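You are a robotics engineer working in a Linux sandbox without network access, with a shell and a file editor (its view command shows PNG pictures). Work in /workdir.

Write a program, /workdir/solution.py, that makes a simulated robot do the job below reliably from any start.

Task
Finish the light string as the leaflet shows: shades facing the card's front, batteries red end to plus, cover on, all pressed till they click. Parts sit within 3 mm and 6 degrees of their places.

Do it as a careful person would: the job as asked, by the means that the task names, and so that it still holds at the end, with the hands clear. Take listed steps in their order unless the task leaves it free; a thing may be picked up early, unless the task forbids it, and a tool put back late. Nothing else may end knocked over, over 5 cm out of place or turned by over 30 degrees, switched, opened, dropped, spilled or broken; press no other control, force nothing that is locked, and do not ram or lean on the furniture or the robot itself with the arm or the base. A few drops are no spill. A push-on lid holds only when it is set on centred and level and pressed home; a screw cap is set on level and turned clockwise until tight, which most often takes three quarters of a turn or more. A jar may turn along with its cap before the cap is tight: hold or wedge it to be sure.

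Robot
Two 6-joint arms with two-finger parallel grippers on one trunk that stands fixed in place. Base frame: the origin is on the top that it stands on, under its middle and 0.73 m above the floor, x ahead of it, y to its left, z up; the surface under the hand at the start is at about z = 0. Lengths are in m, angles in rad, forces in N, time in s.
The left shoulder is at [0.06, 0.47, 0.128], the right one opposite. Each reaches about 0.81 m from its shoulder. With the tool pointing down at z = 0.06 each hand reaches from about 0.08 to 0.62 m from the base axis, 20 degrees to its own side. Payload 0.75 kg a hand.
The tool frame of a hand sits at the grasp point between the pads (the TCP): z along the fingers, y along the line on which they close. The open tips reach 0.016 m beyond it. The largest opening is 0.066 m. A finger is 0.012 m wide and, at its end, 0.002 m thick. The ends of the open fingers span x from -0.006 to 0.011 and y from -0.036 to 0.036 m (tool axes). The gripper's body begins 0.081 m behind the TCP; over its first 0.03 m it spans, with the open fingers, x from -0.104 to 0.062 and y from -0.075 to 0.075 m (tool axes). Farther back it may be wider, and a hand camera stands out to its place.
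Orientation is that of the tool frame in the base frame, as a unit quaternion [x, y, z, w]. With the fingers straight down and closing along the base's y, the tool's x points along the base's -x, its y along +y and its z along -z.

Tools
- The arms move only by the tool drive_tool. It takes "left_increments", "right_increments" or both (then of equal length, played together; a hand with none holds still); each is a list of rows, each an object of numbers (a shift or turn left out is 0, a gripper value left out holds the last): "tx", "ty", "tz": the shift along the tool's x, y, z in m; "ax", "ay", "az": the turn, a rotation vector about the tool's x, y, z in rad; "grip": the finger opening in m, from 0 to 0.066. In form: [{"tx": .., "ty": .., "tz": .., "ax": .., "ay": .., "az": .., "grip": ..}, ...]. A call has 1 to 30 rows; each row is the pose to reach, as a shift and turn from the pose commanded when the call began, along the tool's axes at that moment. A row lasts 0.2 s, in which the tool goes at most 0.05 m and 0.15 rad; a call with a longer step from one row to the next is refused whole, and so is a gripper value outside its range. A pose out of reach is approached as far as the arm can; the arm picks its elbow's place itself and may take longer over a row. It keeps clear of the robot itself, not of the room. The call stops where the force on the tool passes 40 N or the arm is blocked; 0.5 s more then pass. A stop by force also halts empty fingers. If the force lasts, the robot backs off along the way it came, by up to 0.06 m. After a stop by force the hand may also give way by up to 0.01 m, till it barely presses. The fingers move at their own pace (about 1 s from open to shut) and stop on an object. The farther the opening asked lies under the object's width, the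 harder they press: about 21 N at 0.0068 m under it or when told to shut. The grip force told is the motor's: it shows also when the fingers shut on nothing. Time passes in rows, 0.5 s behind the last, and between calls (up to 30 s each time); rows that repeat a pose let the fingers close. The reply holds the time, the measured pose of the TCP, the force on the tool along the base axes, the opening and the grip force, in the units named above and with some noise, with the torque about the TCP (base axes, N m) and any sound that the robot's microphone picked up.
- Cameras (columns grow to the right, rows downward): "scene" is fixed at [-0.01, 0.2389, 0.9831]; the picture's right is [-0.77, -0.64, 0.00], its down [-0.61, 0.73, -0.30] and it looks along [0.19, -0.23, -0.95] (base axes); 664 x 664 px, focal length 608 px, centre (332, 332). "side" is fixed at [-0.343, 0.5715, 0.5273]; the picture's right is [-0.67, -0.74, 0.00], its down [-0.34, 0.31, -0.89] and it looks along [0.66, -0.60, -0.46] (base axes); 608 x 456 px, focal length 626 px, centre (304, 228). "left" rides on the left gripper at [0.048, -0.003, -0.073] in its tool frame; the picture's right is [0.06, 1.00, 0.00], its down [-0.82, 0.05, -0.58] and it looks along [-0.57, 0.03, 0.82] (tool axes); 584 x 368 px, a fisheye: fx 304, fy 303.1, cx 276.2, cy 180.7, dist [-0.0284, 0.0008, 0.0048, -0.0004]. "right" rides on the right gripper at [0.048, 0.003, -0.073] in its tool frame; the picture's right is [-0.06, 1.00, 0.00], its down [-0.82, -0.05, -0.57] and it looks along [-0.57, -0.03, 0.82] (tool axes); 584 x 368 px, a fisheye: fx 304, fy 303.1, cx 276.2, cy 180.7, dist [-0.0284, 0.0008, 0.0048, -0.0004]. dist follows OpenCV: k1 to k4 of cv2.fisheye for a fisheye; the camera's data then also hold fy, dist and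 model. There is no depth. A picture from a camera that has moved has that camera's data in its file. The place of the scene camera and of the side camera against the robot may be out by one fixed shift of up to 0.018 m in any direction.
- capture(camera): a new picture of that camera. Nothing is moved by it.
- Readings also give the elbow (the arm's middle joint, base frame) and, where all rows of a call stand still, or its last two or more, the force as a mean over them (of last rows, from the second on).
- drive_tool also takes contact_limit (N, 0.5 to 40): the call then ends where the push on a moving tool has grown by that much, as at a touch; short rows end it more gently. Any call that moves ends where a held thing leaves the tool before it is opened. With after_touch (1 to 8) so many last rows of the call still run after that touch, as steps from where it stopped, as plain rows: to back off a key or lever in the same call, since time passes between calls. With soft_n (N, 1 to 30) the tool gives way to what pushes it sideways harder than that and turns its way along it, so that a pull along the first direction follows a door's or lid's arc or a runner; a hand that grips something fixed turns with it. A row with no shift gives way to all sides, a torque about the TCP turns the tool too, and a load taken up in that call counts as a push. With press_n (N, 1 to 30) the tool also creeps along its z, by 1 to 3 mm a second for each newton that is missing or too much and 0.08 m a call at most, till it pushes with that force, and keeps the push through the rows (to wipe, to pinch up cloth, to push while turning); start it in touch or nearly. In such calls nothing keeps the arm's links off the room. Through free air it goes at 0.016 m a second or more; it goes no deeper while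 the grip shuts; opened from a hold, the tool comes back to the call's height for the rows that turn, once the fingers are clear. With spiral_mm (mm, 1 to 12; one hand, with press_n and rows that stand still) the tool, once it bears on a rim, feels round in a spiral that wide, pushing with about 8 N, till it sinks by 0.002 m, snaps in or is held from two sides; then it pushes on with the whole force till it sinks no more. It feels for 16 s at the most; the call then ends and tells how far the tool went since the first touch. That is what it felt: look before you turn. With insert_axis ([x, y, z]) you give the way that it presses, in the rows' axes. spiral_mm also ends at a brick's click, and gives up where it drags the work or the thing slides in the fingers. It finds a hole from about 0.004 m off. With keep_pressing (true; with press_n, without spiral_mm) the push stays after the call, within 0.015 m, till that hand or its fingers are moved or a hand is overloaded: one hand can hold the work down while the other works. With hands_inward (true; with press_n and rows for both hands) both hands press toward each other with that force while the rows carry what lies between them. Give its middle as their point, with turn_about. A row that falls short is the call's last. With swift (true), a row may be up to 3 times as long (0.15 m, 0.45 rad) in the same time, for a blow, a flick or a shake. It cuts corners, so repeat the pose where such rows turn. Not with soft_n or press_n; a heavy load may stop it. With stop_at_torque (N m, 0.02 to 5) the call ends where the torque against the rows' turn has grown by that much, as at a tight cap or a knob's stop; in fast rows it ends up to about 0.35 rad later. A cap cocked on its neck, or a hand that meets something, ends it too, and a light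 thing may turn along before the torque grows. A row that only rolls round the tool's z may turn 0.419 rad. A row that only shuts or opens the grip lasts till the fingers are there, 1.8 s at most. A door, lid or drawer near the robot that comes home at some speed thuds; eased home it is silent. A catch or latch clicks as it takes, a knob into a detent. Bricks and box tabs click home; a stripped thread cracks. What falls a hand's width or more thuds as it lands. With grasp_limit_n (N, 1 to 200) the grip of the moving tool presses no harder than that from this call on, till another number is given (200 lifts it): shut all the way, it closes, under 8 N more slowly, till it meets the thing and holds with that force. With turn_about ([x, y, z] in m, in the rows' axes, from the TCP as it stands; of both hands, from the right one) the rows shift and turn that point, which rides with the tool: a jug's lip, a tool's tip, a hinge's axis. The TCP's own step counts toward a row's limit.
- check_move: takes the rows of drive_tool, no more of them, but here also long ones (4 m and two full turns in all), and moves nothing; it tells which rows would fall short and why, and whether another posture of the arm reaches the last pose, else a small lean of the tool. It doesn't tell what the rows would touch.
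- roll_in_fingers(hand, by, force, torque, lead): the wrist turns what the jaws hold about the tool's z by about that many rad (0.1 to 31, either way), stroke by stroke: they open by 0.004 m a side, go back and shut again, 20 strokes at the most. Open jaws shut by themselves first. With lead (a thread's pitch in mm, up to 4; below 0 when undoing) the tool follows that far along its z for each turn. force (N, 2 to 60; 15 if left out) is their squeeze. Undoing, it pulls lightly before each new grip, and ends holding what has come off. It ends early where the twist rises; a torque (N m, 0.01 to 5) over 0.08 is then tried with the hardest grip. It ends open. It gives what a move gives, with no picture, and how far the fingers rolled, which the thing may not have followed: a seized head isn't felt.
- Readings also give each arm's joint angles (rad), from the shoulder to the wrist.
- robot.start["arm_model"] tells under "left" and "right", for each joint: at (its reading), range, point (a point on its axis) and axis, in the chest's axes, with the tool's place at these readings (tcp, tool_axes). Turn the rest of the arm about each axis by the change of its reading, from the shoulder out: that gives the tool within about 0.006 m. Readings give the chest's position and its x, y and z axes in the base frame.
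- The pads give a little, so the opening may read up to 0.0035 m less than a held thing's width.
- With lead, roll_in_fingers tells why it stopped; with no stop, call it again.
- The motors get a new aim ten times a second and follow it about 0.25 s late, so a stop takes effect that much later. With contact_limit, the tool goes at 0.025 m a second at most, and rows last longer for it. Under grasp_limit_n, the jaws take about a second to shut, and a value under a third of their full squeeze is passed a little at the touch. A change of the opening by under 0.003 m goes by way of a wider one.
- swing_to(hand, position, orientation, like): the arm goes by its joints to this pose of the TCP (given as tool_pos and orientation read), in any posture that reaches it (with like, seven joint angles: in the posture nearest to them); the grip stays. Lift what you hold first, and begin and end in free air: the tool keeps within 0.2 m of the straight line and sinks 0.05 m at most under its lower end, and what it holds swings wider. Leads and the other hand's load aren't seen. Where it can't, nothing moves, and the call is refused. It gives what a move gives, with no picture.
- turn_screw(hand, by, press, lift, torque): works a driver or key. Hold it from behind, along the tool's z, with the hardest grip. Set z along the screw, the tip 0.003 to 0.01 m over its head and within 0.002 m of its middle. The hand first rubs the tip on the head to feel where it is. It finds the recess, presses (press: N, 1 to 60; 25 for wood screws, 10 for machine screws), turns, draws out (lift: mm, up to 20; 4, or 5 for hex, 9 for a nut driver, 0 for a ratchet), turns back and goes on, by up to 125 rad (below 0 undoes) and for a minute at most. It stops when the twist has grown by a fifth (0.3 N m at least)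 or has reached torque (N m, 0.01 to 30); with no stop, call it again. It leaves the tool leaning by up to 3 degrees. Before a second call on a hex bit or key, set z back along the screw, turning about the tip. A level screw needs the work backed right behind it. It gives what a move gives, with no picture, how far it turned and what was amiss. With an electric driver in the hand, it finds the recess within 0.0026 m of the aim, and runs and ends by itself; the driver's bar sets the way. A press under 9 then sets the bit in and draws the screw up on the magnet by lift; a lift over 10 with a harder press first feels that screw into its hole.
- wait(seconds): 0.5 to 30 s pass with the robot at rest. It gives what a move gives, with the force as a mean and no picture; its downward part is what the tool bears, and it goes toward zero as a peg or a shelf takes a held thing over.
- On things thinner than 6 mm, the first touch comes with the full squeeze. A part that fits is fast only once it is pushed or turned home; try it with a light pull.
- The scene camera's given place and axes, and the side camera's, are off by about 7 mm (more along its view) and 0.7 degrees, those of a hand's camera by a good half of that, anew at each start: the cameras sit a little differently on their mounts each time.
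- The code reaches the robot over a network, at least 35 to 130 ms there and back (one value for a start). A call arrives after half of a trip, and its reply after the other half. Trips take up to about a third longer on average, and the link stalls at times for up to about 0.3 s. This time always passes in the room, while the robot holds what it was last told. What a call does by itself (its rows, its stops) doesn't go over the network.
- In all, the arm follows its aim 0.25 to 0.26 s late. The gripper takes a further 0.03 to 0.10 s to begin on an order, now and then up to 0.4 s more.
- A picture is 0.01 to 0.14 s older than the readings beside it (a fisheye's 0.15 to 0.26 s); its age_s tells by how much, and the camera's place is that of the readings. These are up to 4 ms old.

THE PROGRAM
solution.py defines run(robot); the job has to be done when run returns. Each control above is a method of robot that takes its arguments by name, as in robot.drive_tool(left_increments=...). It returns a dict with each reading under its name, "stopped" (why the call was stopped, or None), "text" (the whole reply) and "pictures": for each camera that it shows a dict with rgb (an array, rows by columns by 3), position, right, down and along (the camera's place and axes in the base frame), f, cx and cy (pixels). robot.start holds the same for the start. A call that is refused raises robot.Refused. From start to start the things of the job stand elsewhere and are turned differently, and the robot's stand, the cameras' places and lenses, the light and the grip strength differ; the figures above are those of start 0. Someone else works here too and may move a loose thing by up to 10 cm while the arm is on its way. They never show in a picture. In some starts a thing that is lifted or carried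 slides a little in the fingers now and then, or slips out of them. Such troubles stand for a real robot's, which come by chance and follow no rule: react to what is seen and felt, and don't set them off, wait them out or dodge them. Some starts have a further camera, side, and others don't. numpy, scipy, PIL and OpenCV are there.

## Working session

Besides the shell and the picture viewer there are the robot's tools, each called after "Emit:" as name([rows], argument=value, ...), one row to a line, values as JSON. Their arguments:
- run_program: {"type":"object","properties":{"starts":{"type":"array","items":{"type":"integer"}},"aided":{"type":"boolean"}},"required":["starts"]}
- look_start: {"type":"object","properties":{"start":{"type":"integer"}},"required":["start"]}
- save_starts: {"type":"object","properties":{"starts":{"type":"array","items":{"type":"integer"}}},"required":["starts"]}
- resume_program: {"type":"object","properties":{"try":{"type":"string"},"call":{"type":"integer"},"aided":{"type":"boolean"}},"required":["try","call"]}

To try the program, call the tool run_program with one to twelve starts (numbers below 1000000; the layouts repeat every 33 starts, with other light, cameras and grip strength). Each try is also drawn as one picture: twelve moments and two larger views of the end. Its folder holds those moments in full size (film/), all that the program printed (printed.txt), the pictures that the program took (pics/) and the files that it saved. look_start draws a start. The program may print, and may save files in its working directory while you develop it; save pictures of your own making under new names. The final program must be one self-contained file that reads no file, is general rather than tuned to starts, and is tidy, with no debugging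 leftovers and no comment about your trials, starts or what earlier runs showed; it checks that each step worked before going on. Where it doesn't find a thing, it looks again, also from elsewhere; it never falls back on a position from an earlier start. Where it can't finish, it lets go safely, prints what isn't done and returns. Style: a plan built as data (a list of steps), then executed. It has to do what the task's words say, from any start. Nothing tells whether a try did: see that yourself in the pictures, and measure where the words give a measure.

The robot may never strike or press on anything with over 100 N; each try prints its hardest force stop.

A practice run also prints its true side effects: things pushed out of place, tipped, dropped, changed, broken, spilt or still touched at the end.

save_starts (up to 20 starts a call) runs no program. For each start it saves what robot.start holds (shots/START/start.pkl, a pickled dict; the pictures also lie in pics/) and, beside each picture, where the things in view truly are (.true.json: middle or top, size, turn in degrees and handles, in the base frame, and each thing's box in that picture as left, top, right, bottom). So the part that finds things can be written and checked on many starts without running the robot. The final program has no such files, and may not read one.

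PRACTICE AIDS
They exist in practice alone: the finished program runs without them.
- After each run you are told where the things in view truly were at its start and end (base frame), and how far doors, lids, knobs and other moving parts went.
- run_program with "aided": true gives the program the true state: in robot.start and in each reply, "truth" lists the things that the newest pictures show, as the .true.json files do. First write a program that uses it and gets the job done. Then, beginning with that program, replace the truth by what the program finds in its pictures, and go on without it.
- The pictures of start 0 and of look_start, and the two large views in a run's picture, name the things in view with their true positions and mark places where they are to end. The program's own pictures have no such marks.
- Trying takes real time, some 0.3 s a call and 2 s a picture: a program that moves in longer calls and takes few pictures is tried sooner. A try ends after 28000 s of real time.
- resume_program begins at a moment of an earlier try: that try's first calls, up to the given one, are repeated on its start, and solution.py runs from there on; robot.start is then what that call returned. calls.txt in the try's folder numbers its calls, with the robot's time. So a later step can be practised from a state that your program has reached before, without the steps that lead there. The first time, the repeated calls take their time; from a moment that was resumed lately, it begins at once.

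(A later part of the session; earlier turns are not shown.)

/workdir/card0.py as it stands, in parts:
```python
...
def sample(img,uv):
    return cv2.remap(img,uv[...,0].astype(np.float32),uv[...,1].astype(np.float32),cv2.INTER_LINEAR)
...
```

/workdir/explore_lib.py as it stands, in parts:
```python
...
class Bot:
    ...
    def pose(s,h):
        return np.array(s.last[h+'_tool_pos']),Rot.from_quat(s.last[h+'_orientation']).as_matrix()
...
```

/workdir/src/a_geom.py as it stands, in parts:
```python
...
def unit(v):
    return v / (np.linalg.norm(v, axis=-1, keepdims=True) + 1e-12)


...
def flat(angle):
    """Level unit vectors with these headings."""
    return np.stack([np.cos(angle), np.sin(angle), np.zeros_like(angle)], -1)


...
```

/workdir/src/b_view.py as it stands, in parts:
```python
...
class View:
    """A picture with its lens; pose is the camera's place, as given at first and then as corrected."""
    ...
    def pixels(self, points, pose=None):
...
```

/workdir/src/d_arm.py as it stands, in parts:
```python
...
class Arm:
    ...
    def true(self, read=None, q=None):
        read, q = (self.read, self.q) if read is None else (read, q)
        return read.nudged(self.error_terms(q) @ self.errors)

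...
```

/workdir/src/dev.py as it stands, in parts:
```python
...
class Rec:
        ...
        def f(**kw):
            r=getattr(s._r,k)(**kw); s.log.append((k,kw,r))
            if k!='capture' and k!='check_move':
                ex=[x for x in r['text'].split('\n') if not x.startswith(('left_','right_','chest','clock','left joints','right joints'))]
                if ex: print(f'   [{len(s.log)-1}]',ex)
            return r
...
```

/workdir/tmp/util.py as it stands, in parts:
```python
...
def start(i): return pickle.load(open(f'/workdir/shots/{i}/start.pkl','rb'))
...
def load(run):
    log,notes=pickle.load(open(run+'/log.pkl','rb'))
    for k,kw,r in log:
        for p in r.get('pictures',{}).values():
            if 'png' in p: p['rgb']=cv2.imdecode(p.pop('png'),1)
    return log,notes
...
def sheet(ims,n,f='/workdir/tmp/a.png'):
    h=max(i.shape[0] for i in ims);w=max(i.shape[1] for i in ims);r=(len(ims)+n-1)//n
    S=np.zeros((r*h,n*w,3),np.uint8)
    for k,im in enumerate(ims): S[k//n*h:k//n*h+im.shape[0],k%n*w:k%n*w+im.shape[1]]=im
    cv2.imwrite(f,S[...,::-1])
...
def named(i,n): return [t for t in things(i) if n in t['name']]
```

View /workdir/tmp/a.png

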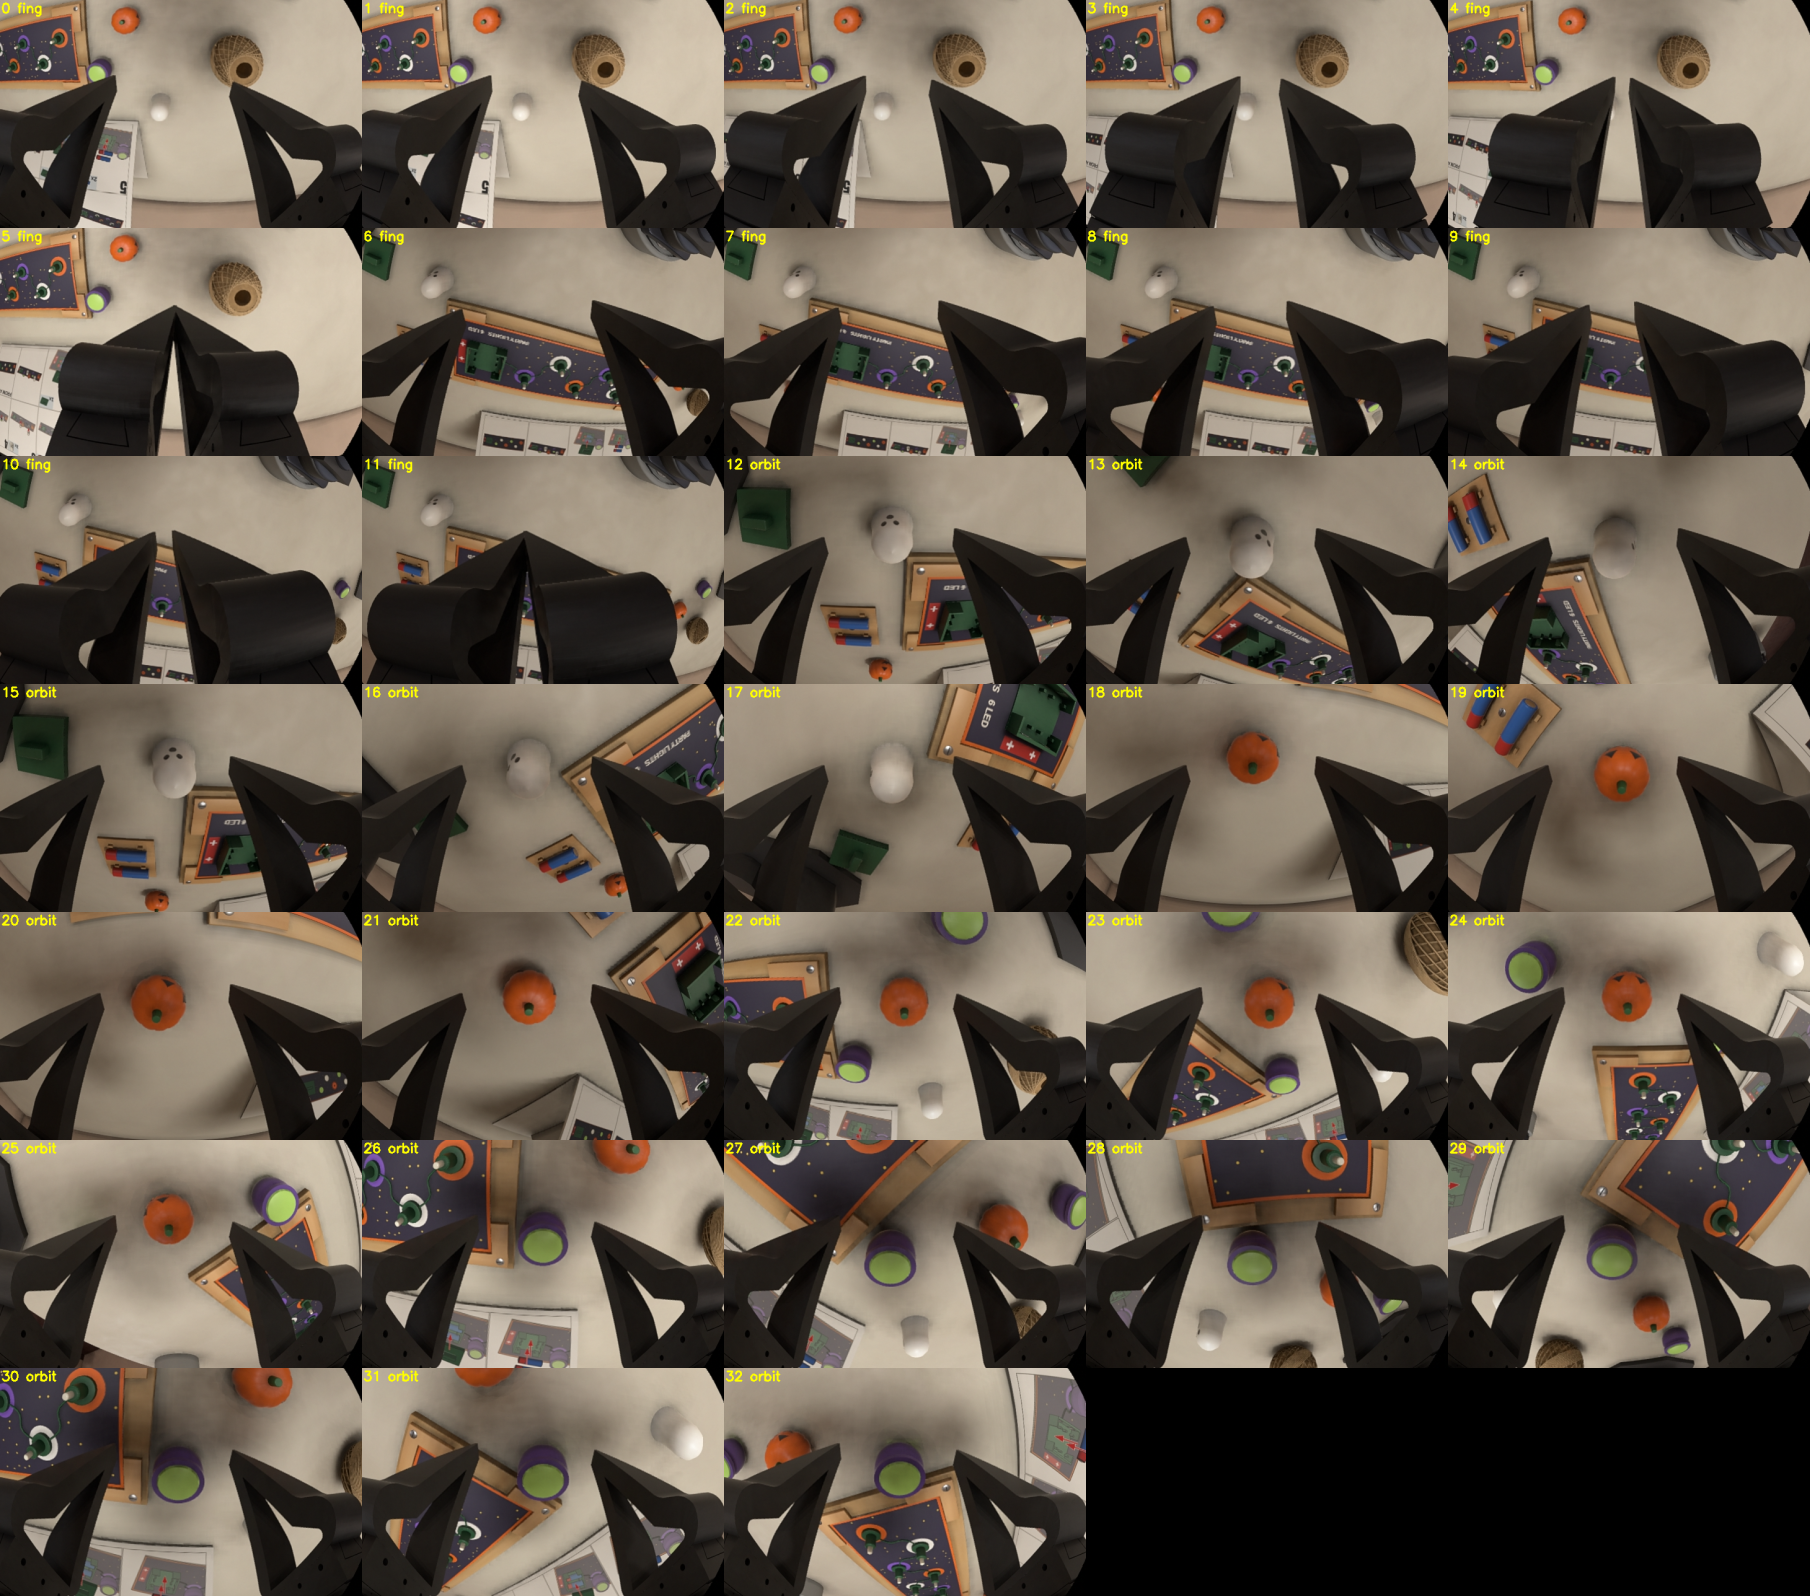

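```bash
cd /workdir; cat > tmp/t.py <<'E'
exec(open('tmp/util.py').read())
L=pickle.load(open('runs/006_start0/log.pkl','rb'))
P=[l['reply']['pictures'][l['c']] for l in L if l['kind']=='cap']
def ch(rgb,sc):
    c=cv2.GaussianBlur(rgb.astype(np.float32),(0,0),.8)+3
    out=[rgb]
    for m in (np.log(c[...,2]/c[...,1]),np.log(c[...,0]/c[...,1]),np.log(c[...,2]*c[...,0]/c[...,1]**2)):
        m=m-np.median(m);out.append(cv2.cvtColor((128+m*1000).clip(0,255).astype(np.uint8),cv2.COLOR_GRAY2RGB))
    return [cv2.resize(o,(220,220),interpolation=cv2.INTER_CUBIC) for o in out]
ims=[]
for k in (13,14,16,17): ims+=ch(P[k]['rgb'][60:220,190:350],1)
for i in (0,1,3,6,9,12,13,17,21,22):
    st=start(i);v=View(st['pictures']['scene']);g=named(i,'ghost')[0]
    u=v.pixels(np.array(g['centre'])).astype(int)
    ims+=ch(st['pictures']['scene']['rgb'][max(u[1]-40,0):u[1]+40,max(u[0]-40,0):u[0]+40],1)
sheet(ims,8)
E
python3 tmp/t.py
```

```text
(no output)
```

View /workdir/tmp/a.png

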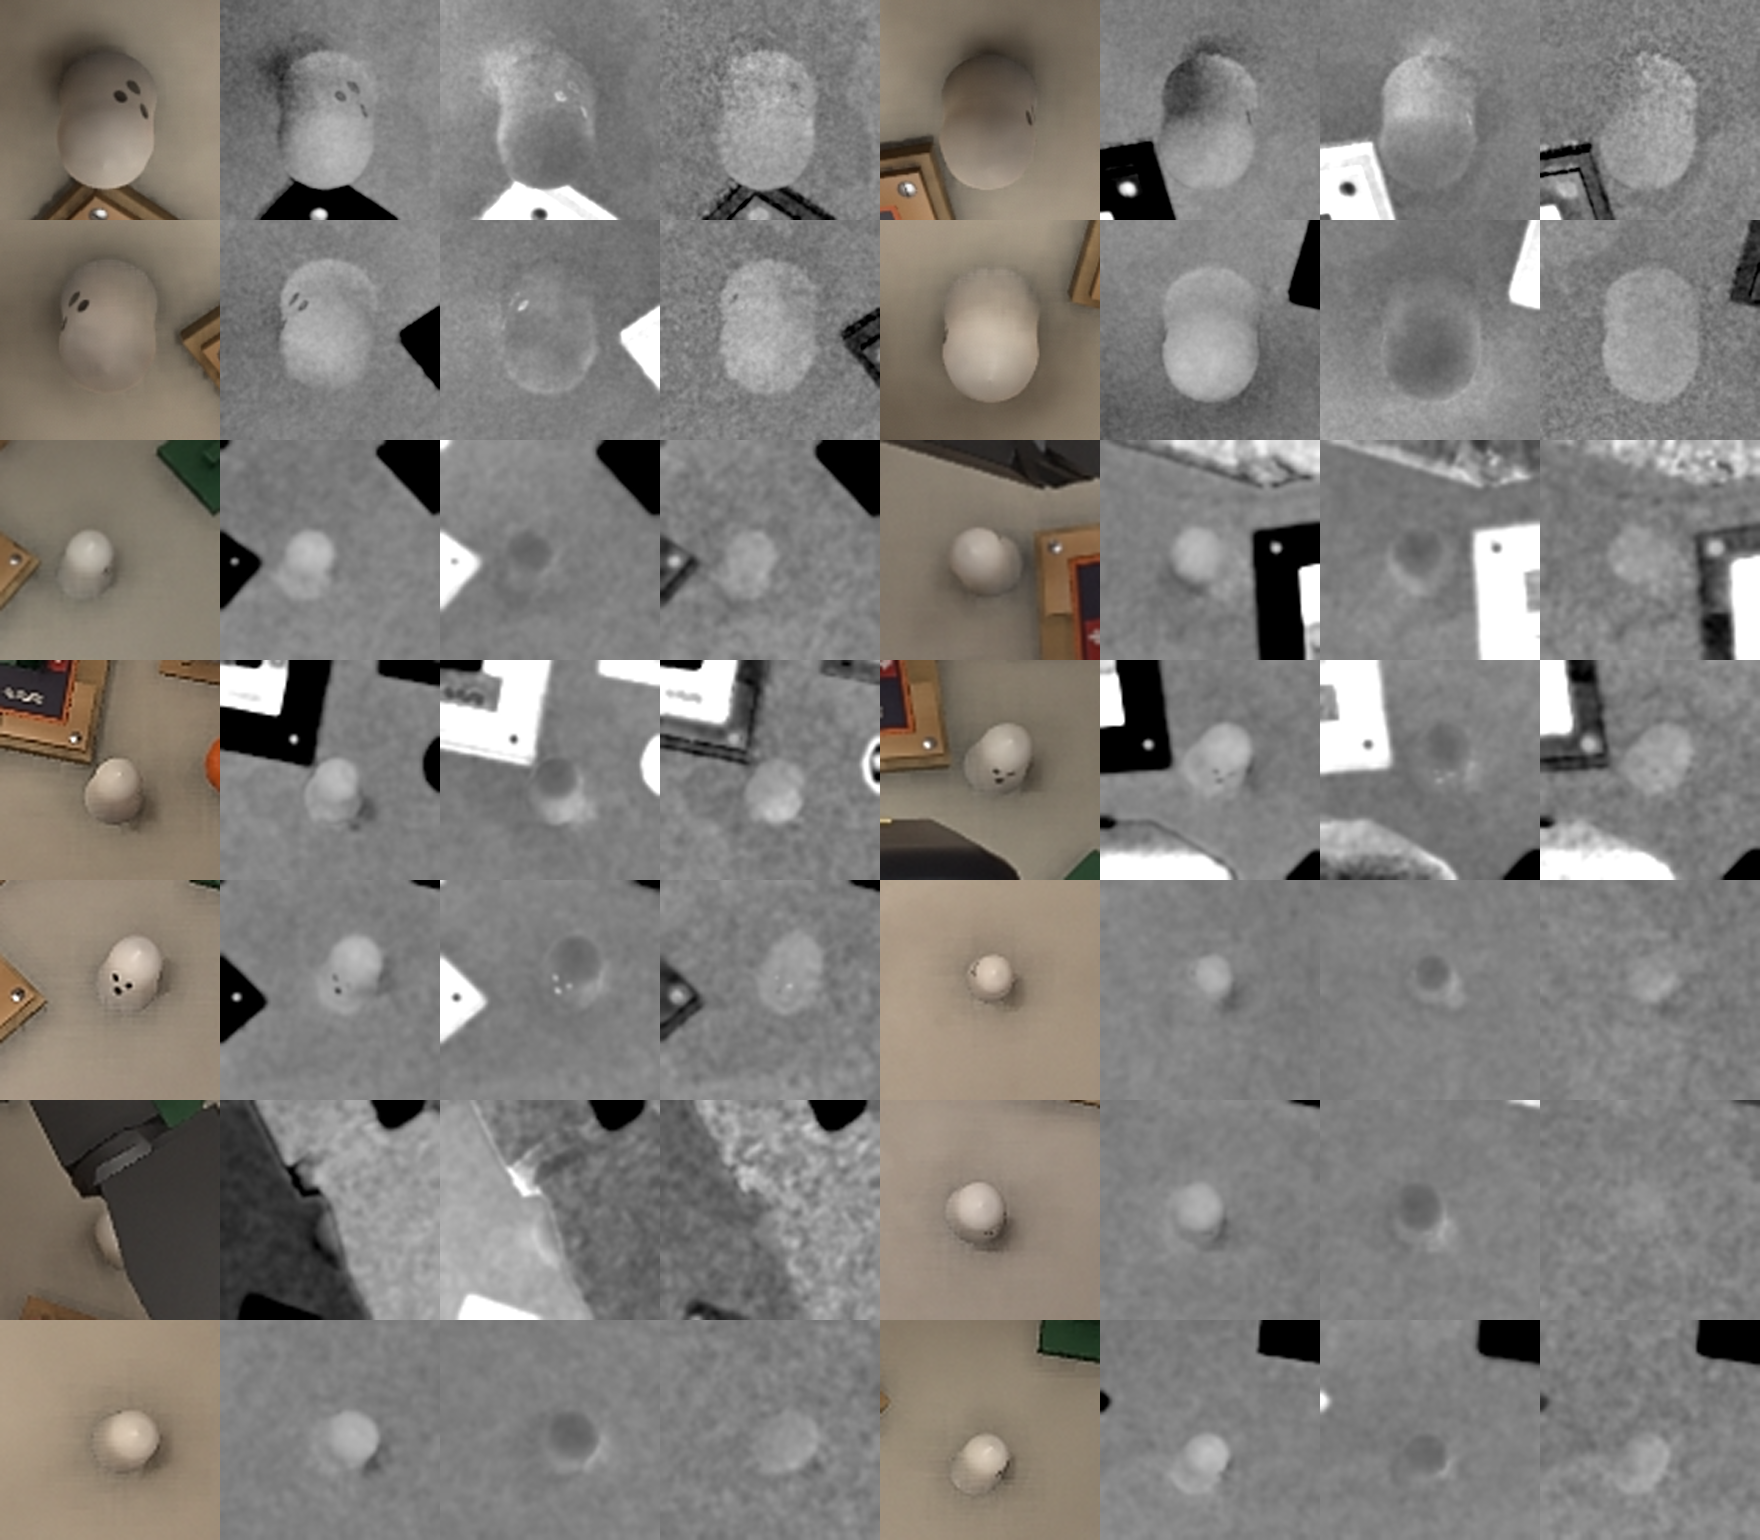

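```bash
cd /workdir
cat > tmp/t.py <<'E'
exec(open('tmp/util.py').read())
C={}
for i in range(40):
    st=start(i)
    if 'side' not in st['pictures']: continue
    v=View(st['pictures']['side'])
    for t in json.load(open(glob.glob(f'shots/{i}/pics/*side*.true.json')[0]))['things']:
        if 'shade' in t['name'] or 'cover' in t['name']:
            d=np.array(t['centre'])-v.pose.p;b=t['box']
            if b[0]>3 and b[2]<v.rgb.shape[1]-3 and b[3]<v.rgb.shape[0]-3: C.setdefault(t['name'],[]).append((np.linalg.norm(d)/v.f[0],i,t,np.degrees(np.arcsin(-d[2]/np.linalg.norm(d))),v))
ims=[]
for n,c in C.items():
    for s,i,t,el,v in sorted(c,key=lambda x:x[0])[:6]:
        b=t['box'];cx,cy=(b[0]+b[2])/2,(b[1]+b[3])/2
        g=np.stack(np.meshgrid(np.arange(-150,150),np.arange(-150,150)),-1)*(.0002 if 'shade' in n else .0003)/s+[cx,cy]
        im=cv2.remap(v.rgb,g[...,0].astype('f'),g[...,1].astype('f'),cv2.INTER_CUBIC).clip(0,255)
        im=(255*(im/255)**.7).astype(np.uint8);cv2.putText(im,f'{i} el{el:.0f} y{t["yaw"]}',(2,15),0,.5,(255,255,0));ims.append(im)
sheet(ims,6)
E
python3 tmp/t.py
```

```text
Traceback (most recent call last):
  File "/workdir/tmp/t.py", line 9, in <module>
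    d=np.array(t['centre'])-v.pose.p;b=t['box']
                                       ~^^^^^^^
KeyError: 'box'
```

View /workdir/tmp/a.png

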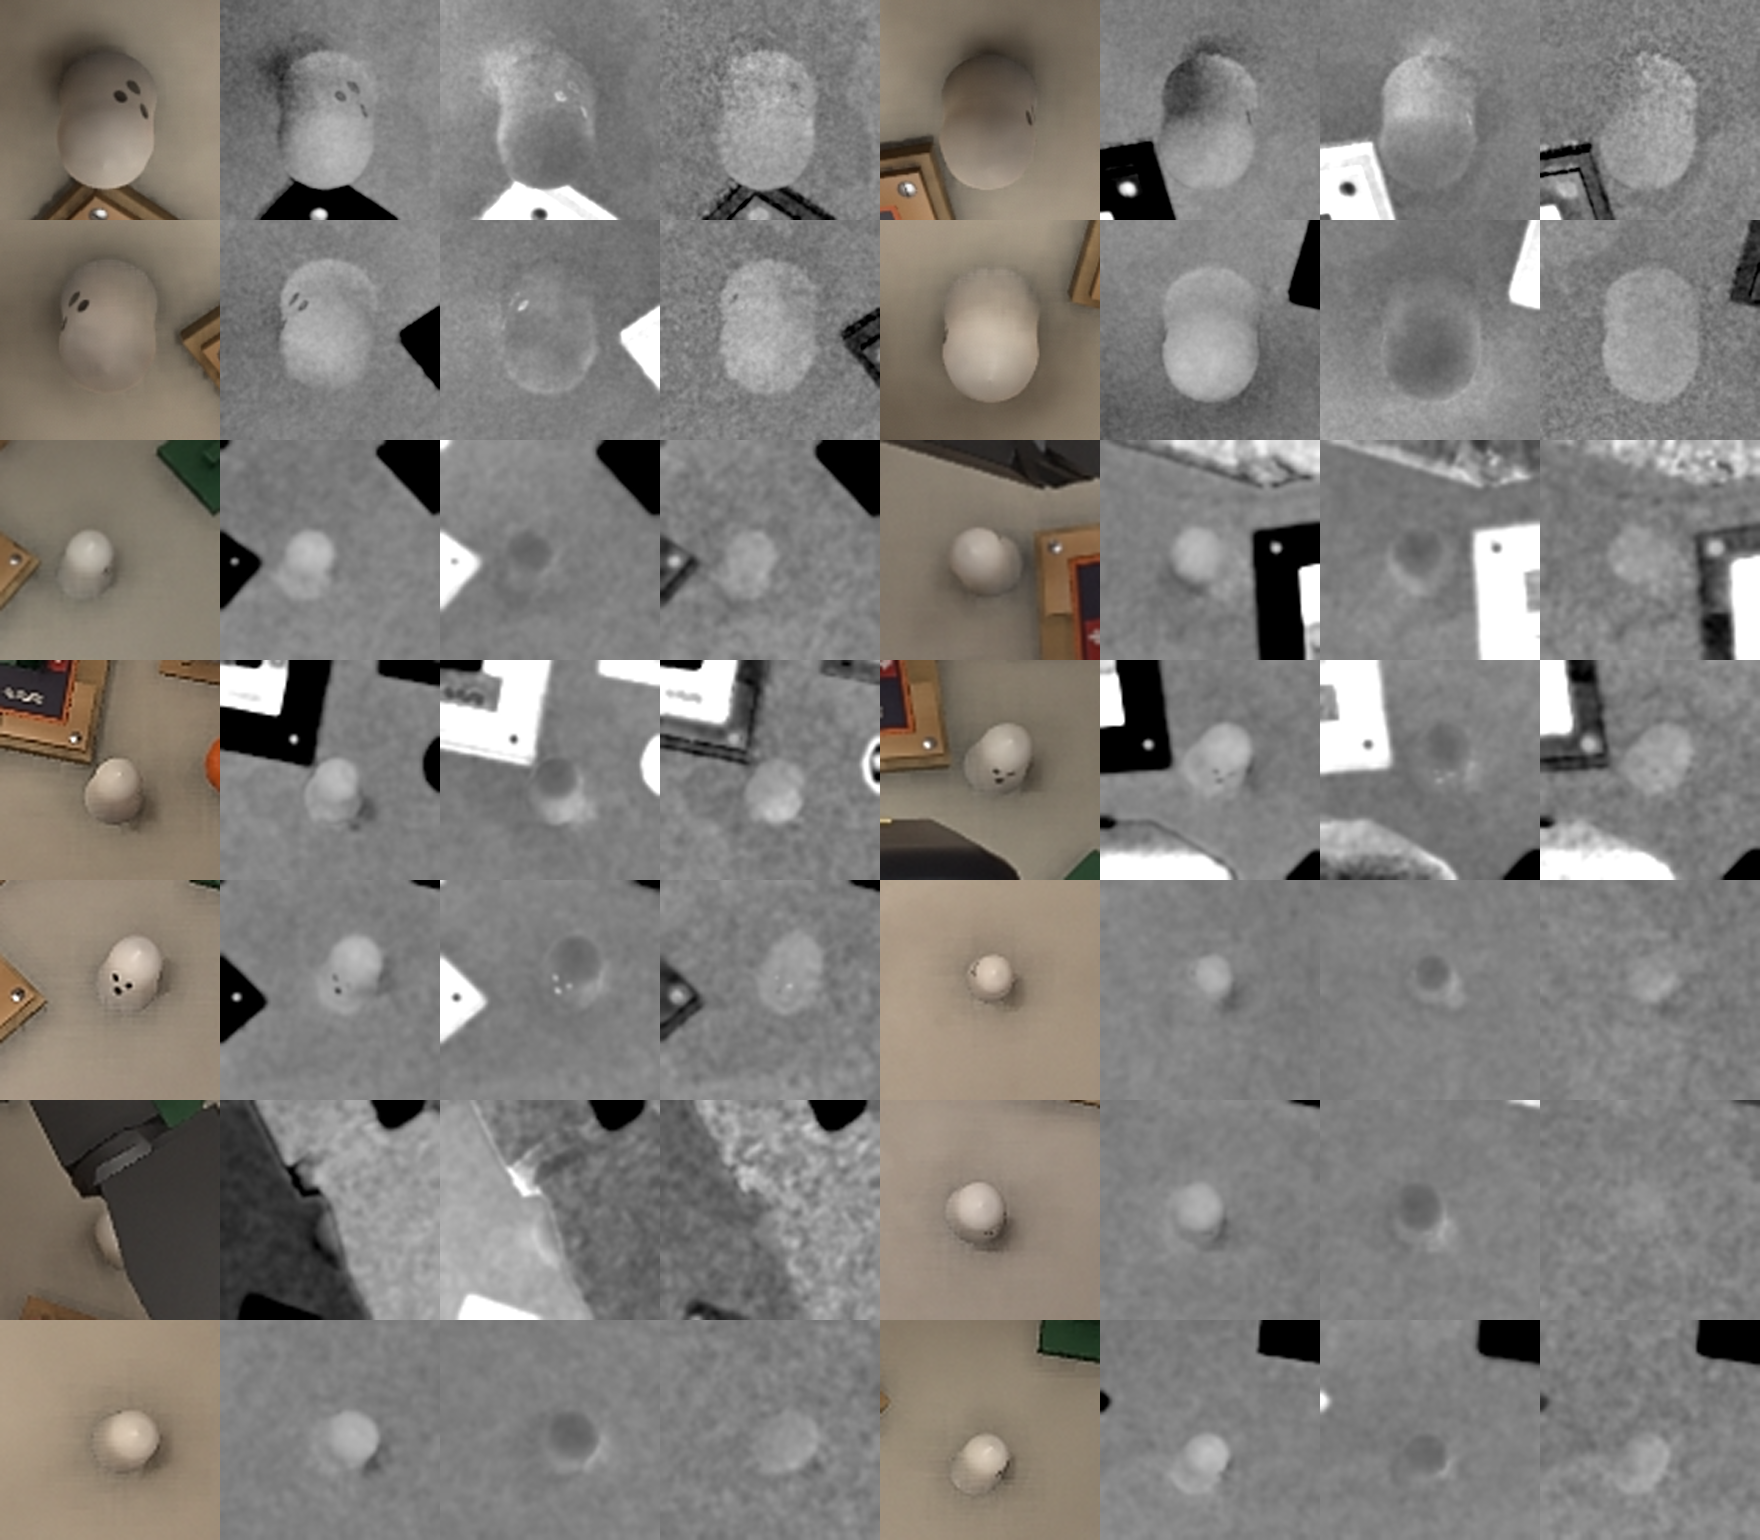

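```bash
cd /workdir; rm tmp/a.png; sed -i "s/if 'shade' in t\['name'\] or 'cover' in t\['name'\]:/if 'box' in t and ('shade' in t['name'] or 'cover' in t['name']):/; s/\[:6\]/[:5]/; s/sheet(ims,6)/sheet(ims,5)/" tmp/t.py; python3 tmp/t.py
```

```text
(no output)
```

View /workdir/tmp/a.png

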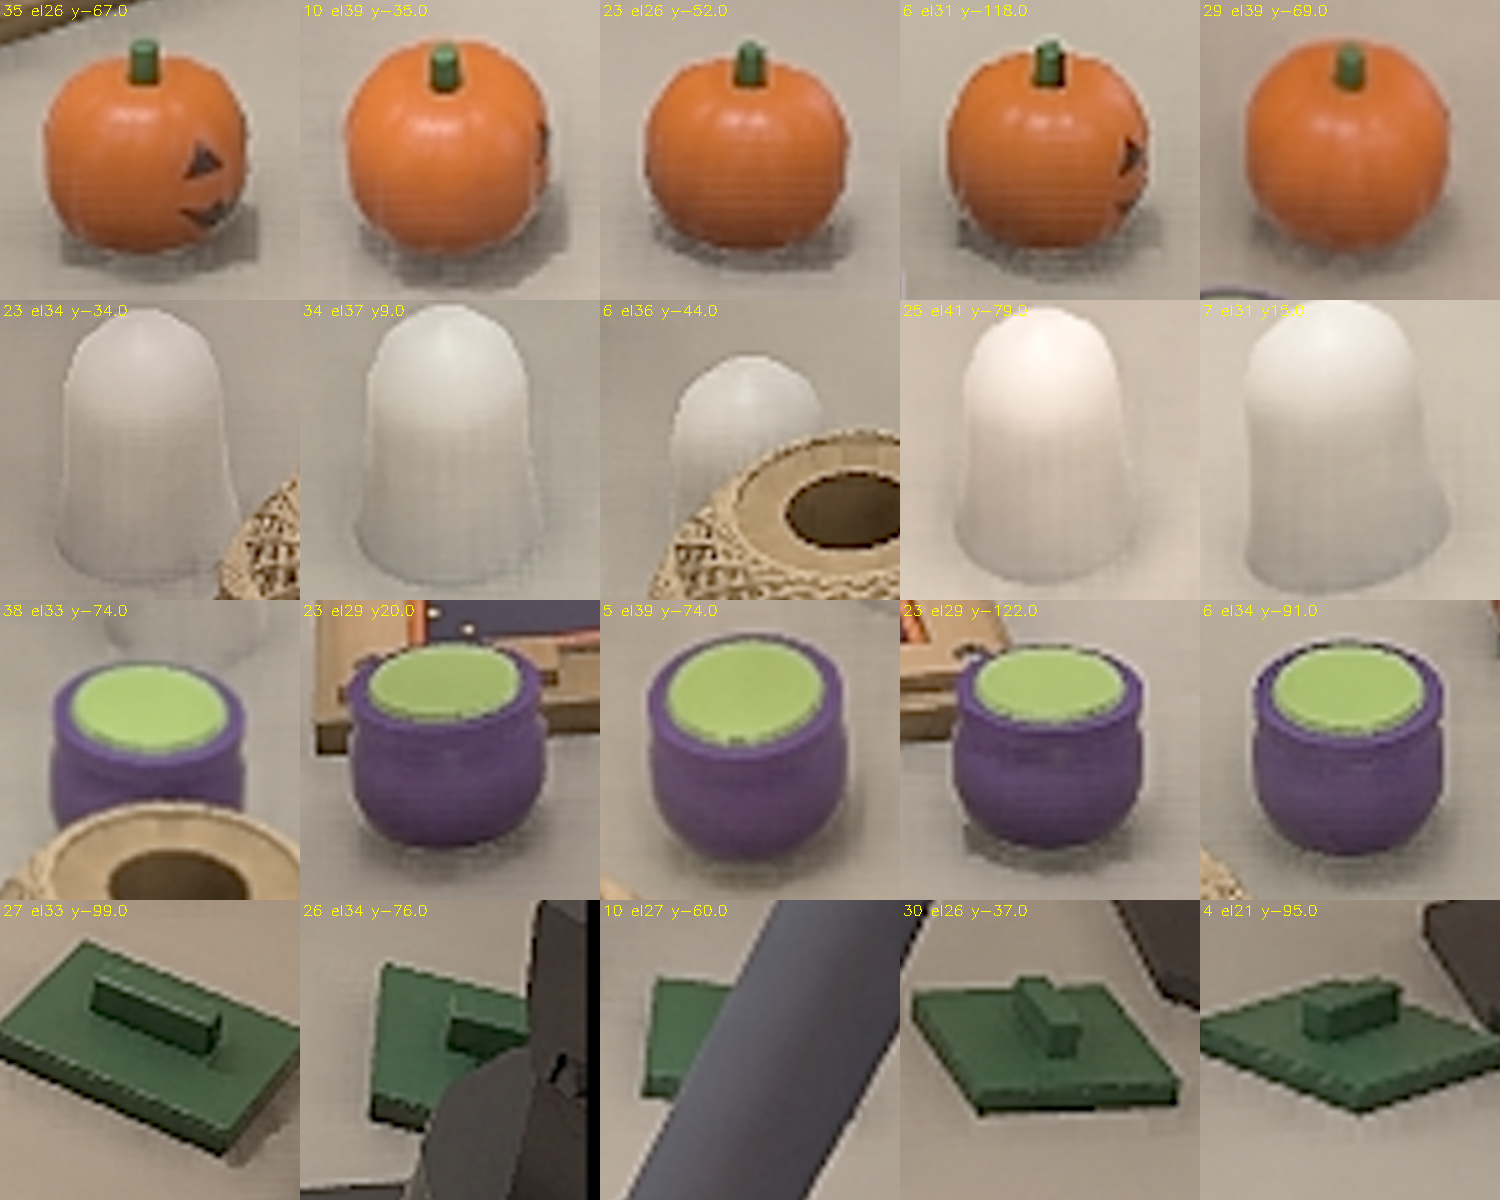

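```bash
cd /workdir; cat > tmp/t.py <<'E'
exec(open('tmp/util.py').read())
S={}
for i in range(40):
    st=start(i)
    for cam,p in st['pictures'].items():
        v=View(p)
        for t in json.load(open(glob.glob(f'shots/{i}/pics/*{cam}*.true.json')[0]))['things']:
            if 'box' not in t or cam in('left','right'): continue
            b=t['box'];u=np.array([(b[0]+b[2])/2,(b[1]+b[3])/2])
            if min(b[:2])<3 or b[2]>v.rgb.shape[1]-3 or b[3]>v.rgb.shape[0]-3: continue
            c=np.array(t['centre']);off=u-v.pixels(c);a=flat(np.radians(t['yaw']));n=t['name']
            def add(k,p): S.setdefault(k,[]).append(v.sample((v.pixels(p)+off)[None])[0])
            if 'pump' in n: add('pumpkin',c+[0,.011,.008])
            if 'caul' in n: add('lime',c+[0,0,.016]);add('table',c+[-.0,.04,-.017])
            if 'caul' in n and cam=='side': add('purple',c+unit(v.pose.p-c)*[.02,.02,0])
            if 'gho' in n: add('ghost',c+[0,0,.02])
            if 'cover' in n: add('cover',c+a*.023)
            if n=='battery' and cam=='scene': add('red',c+a*.018+[0,0,.004]);add('blue',c-a*.008+[0,0,.004])
            if 'twine' in n: add('twine',c+[0,.025,.025])
for k,c in S.items():
    c=np.array(c)+1;q=[3,10,50,90,97]
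    print(f'{k:8}',len(c),'r/g',np.percentile(c[:,0]/c[:,1],q),'b/g',np.percentile(c[:,2]/c[:,1],q),'max',np.percentile(c.max(1),q).round())
log,notes=load('runs/009_start1')
for i,pts in ((24,[(268,85),(270,150),(270,190),(340,60),(200,150),(100,100)]),(116,[(220,70),(275,90),(330,60),(240,190)]),(130,[(220,70),(270,120),(330,60),(140,60),(260,8)]),(57,[(268,75),(270,130),(350,100),(340,38),(180,100)])):
    im=cv2.blur(log[i][2]['pictures']['right']['rgb'],(3,3));print(i,[im[y,x].tolist() for x,y in pts])
E
python3 tmp/t.py
```

```text
pumpkin  152 r/g [1.81 1.9  2.06 2.22 2.33] b/g [0.4  0.45 0.57 0.64 0.68] max [138. 161. 191. 218. 229.]
ghost    155 r/g [1.02 1.03 1.07 1.11 1.12] b/g [0.88 0.89 0.93 0.95 0.97] max [171. 178. 209. 236. 254.]
lime     156 r/g [0.82 0.84 0.88 0.91 0.95] b/g [0.46 0.48 0.52 0.63 0.69] max [142. 157. 182. 206. 223.]
table    156 r/g [1.03 1.06 1.1  1.15 1.24] b/g [0.71 0.84 0.87 0.91 0.92] max [ 41. 134. 161. 185. 197.]
red      79 r/g [1.24 2.94 3.39 3.62 3.66] b/g [0.77 0.79 0.84 0.88 0.9 ] max [ 41. 105. 122. 148. 153.]
blue     79 r/g [0.62 0.63 0.67 0.73 0.79] b/g [1.43 1.51 1.6  1.66 1.67] max [ 84.  89. 101. 126. 131.]
cover    80 r/g [0.59 0.63 0.71 0.9  1.18] b/g [0.57 0.61 0.66 0.75 0.94] max [29. 39. 53. 64. 75.]
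twine    50 r/g [1.05 1.11 1.26 1.34 1.35] b/g [0.65 0.66 0.71 0.91 0.97] max [ 38.  51. 150. 192. 208.]
purple   76 r/g [1.33 1.35 1.43 1.5  1.54] b/g [1.06 1.49 1.57 1.64 1.69] max [51. 56. 66. 79. 95.]
24 [[53, 11, 8], [28, 32, 43], [26, 32, 50], [70, 47, 29], [25, 18, 13], [110, 97, 83]]
116 [[33, 42, 28], [25, 32, 21], [28, 38, 24], [62, 71, 58]]
130 [[20, 25, 14], [19, 22, 18], [21, 30, 20], [89, 41, 22], [45, 10, 7]]
57 [[54, 9, 5], [23, 28, 39], [36, 42, 32], [29, 36, 24], [28, 24, 26]]
```

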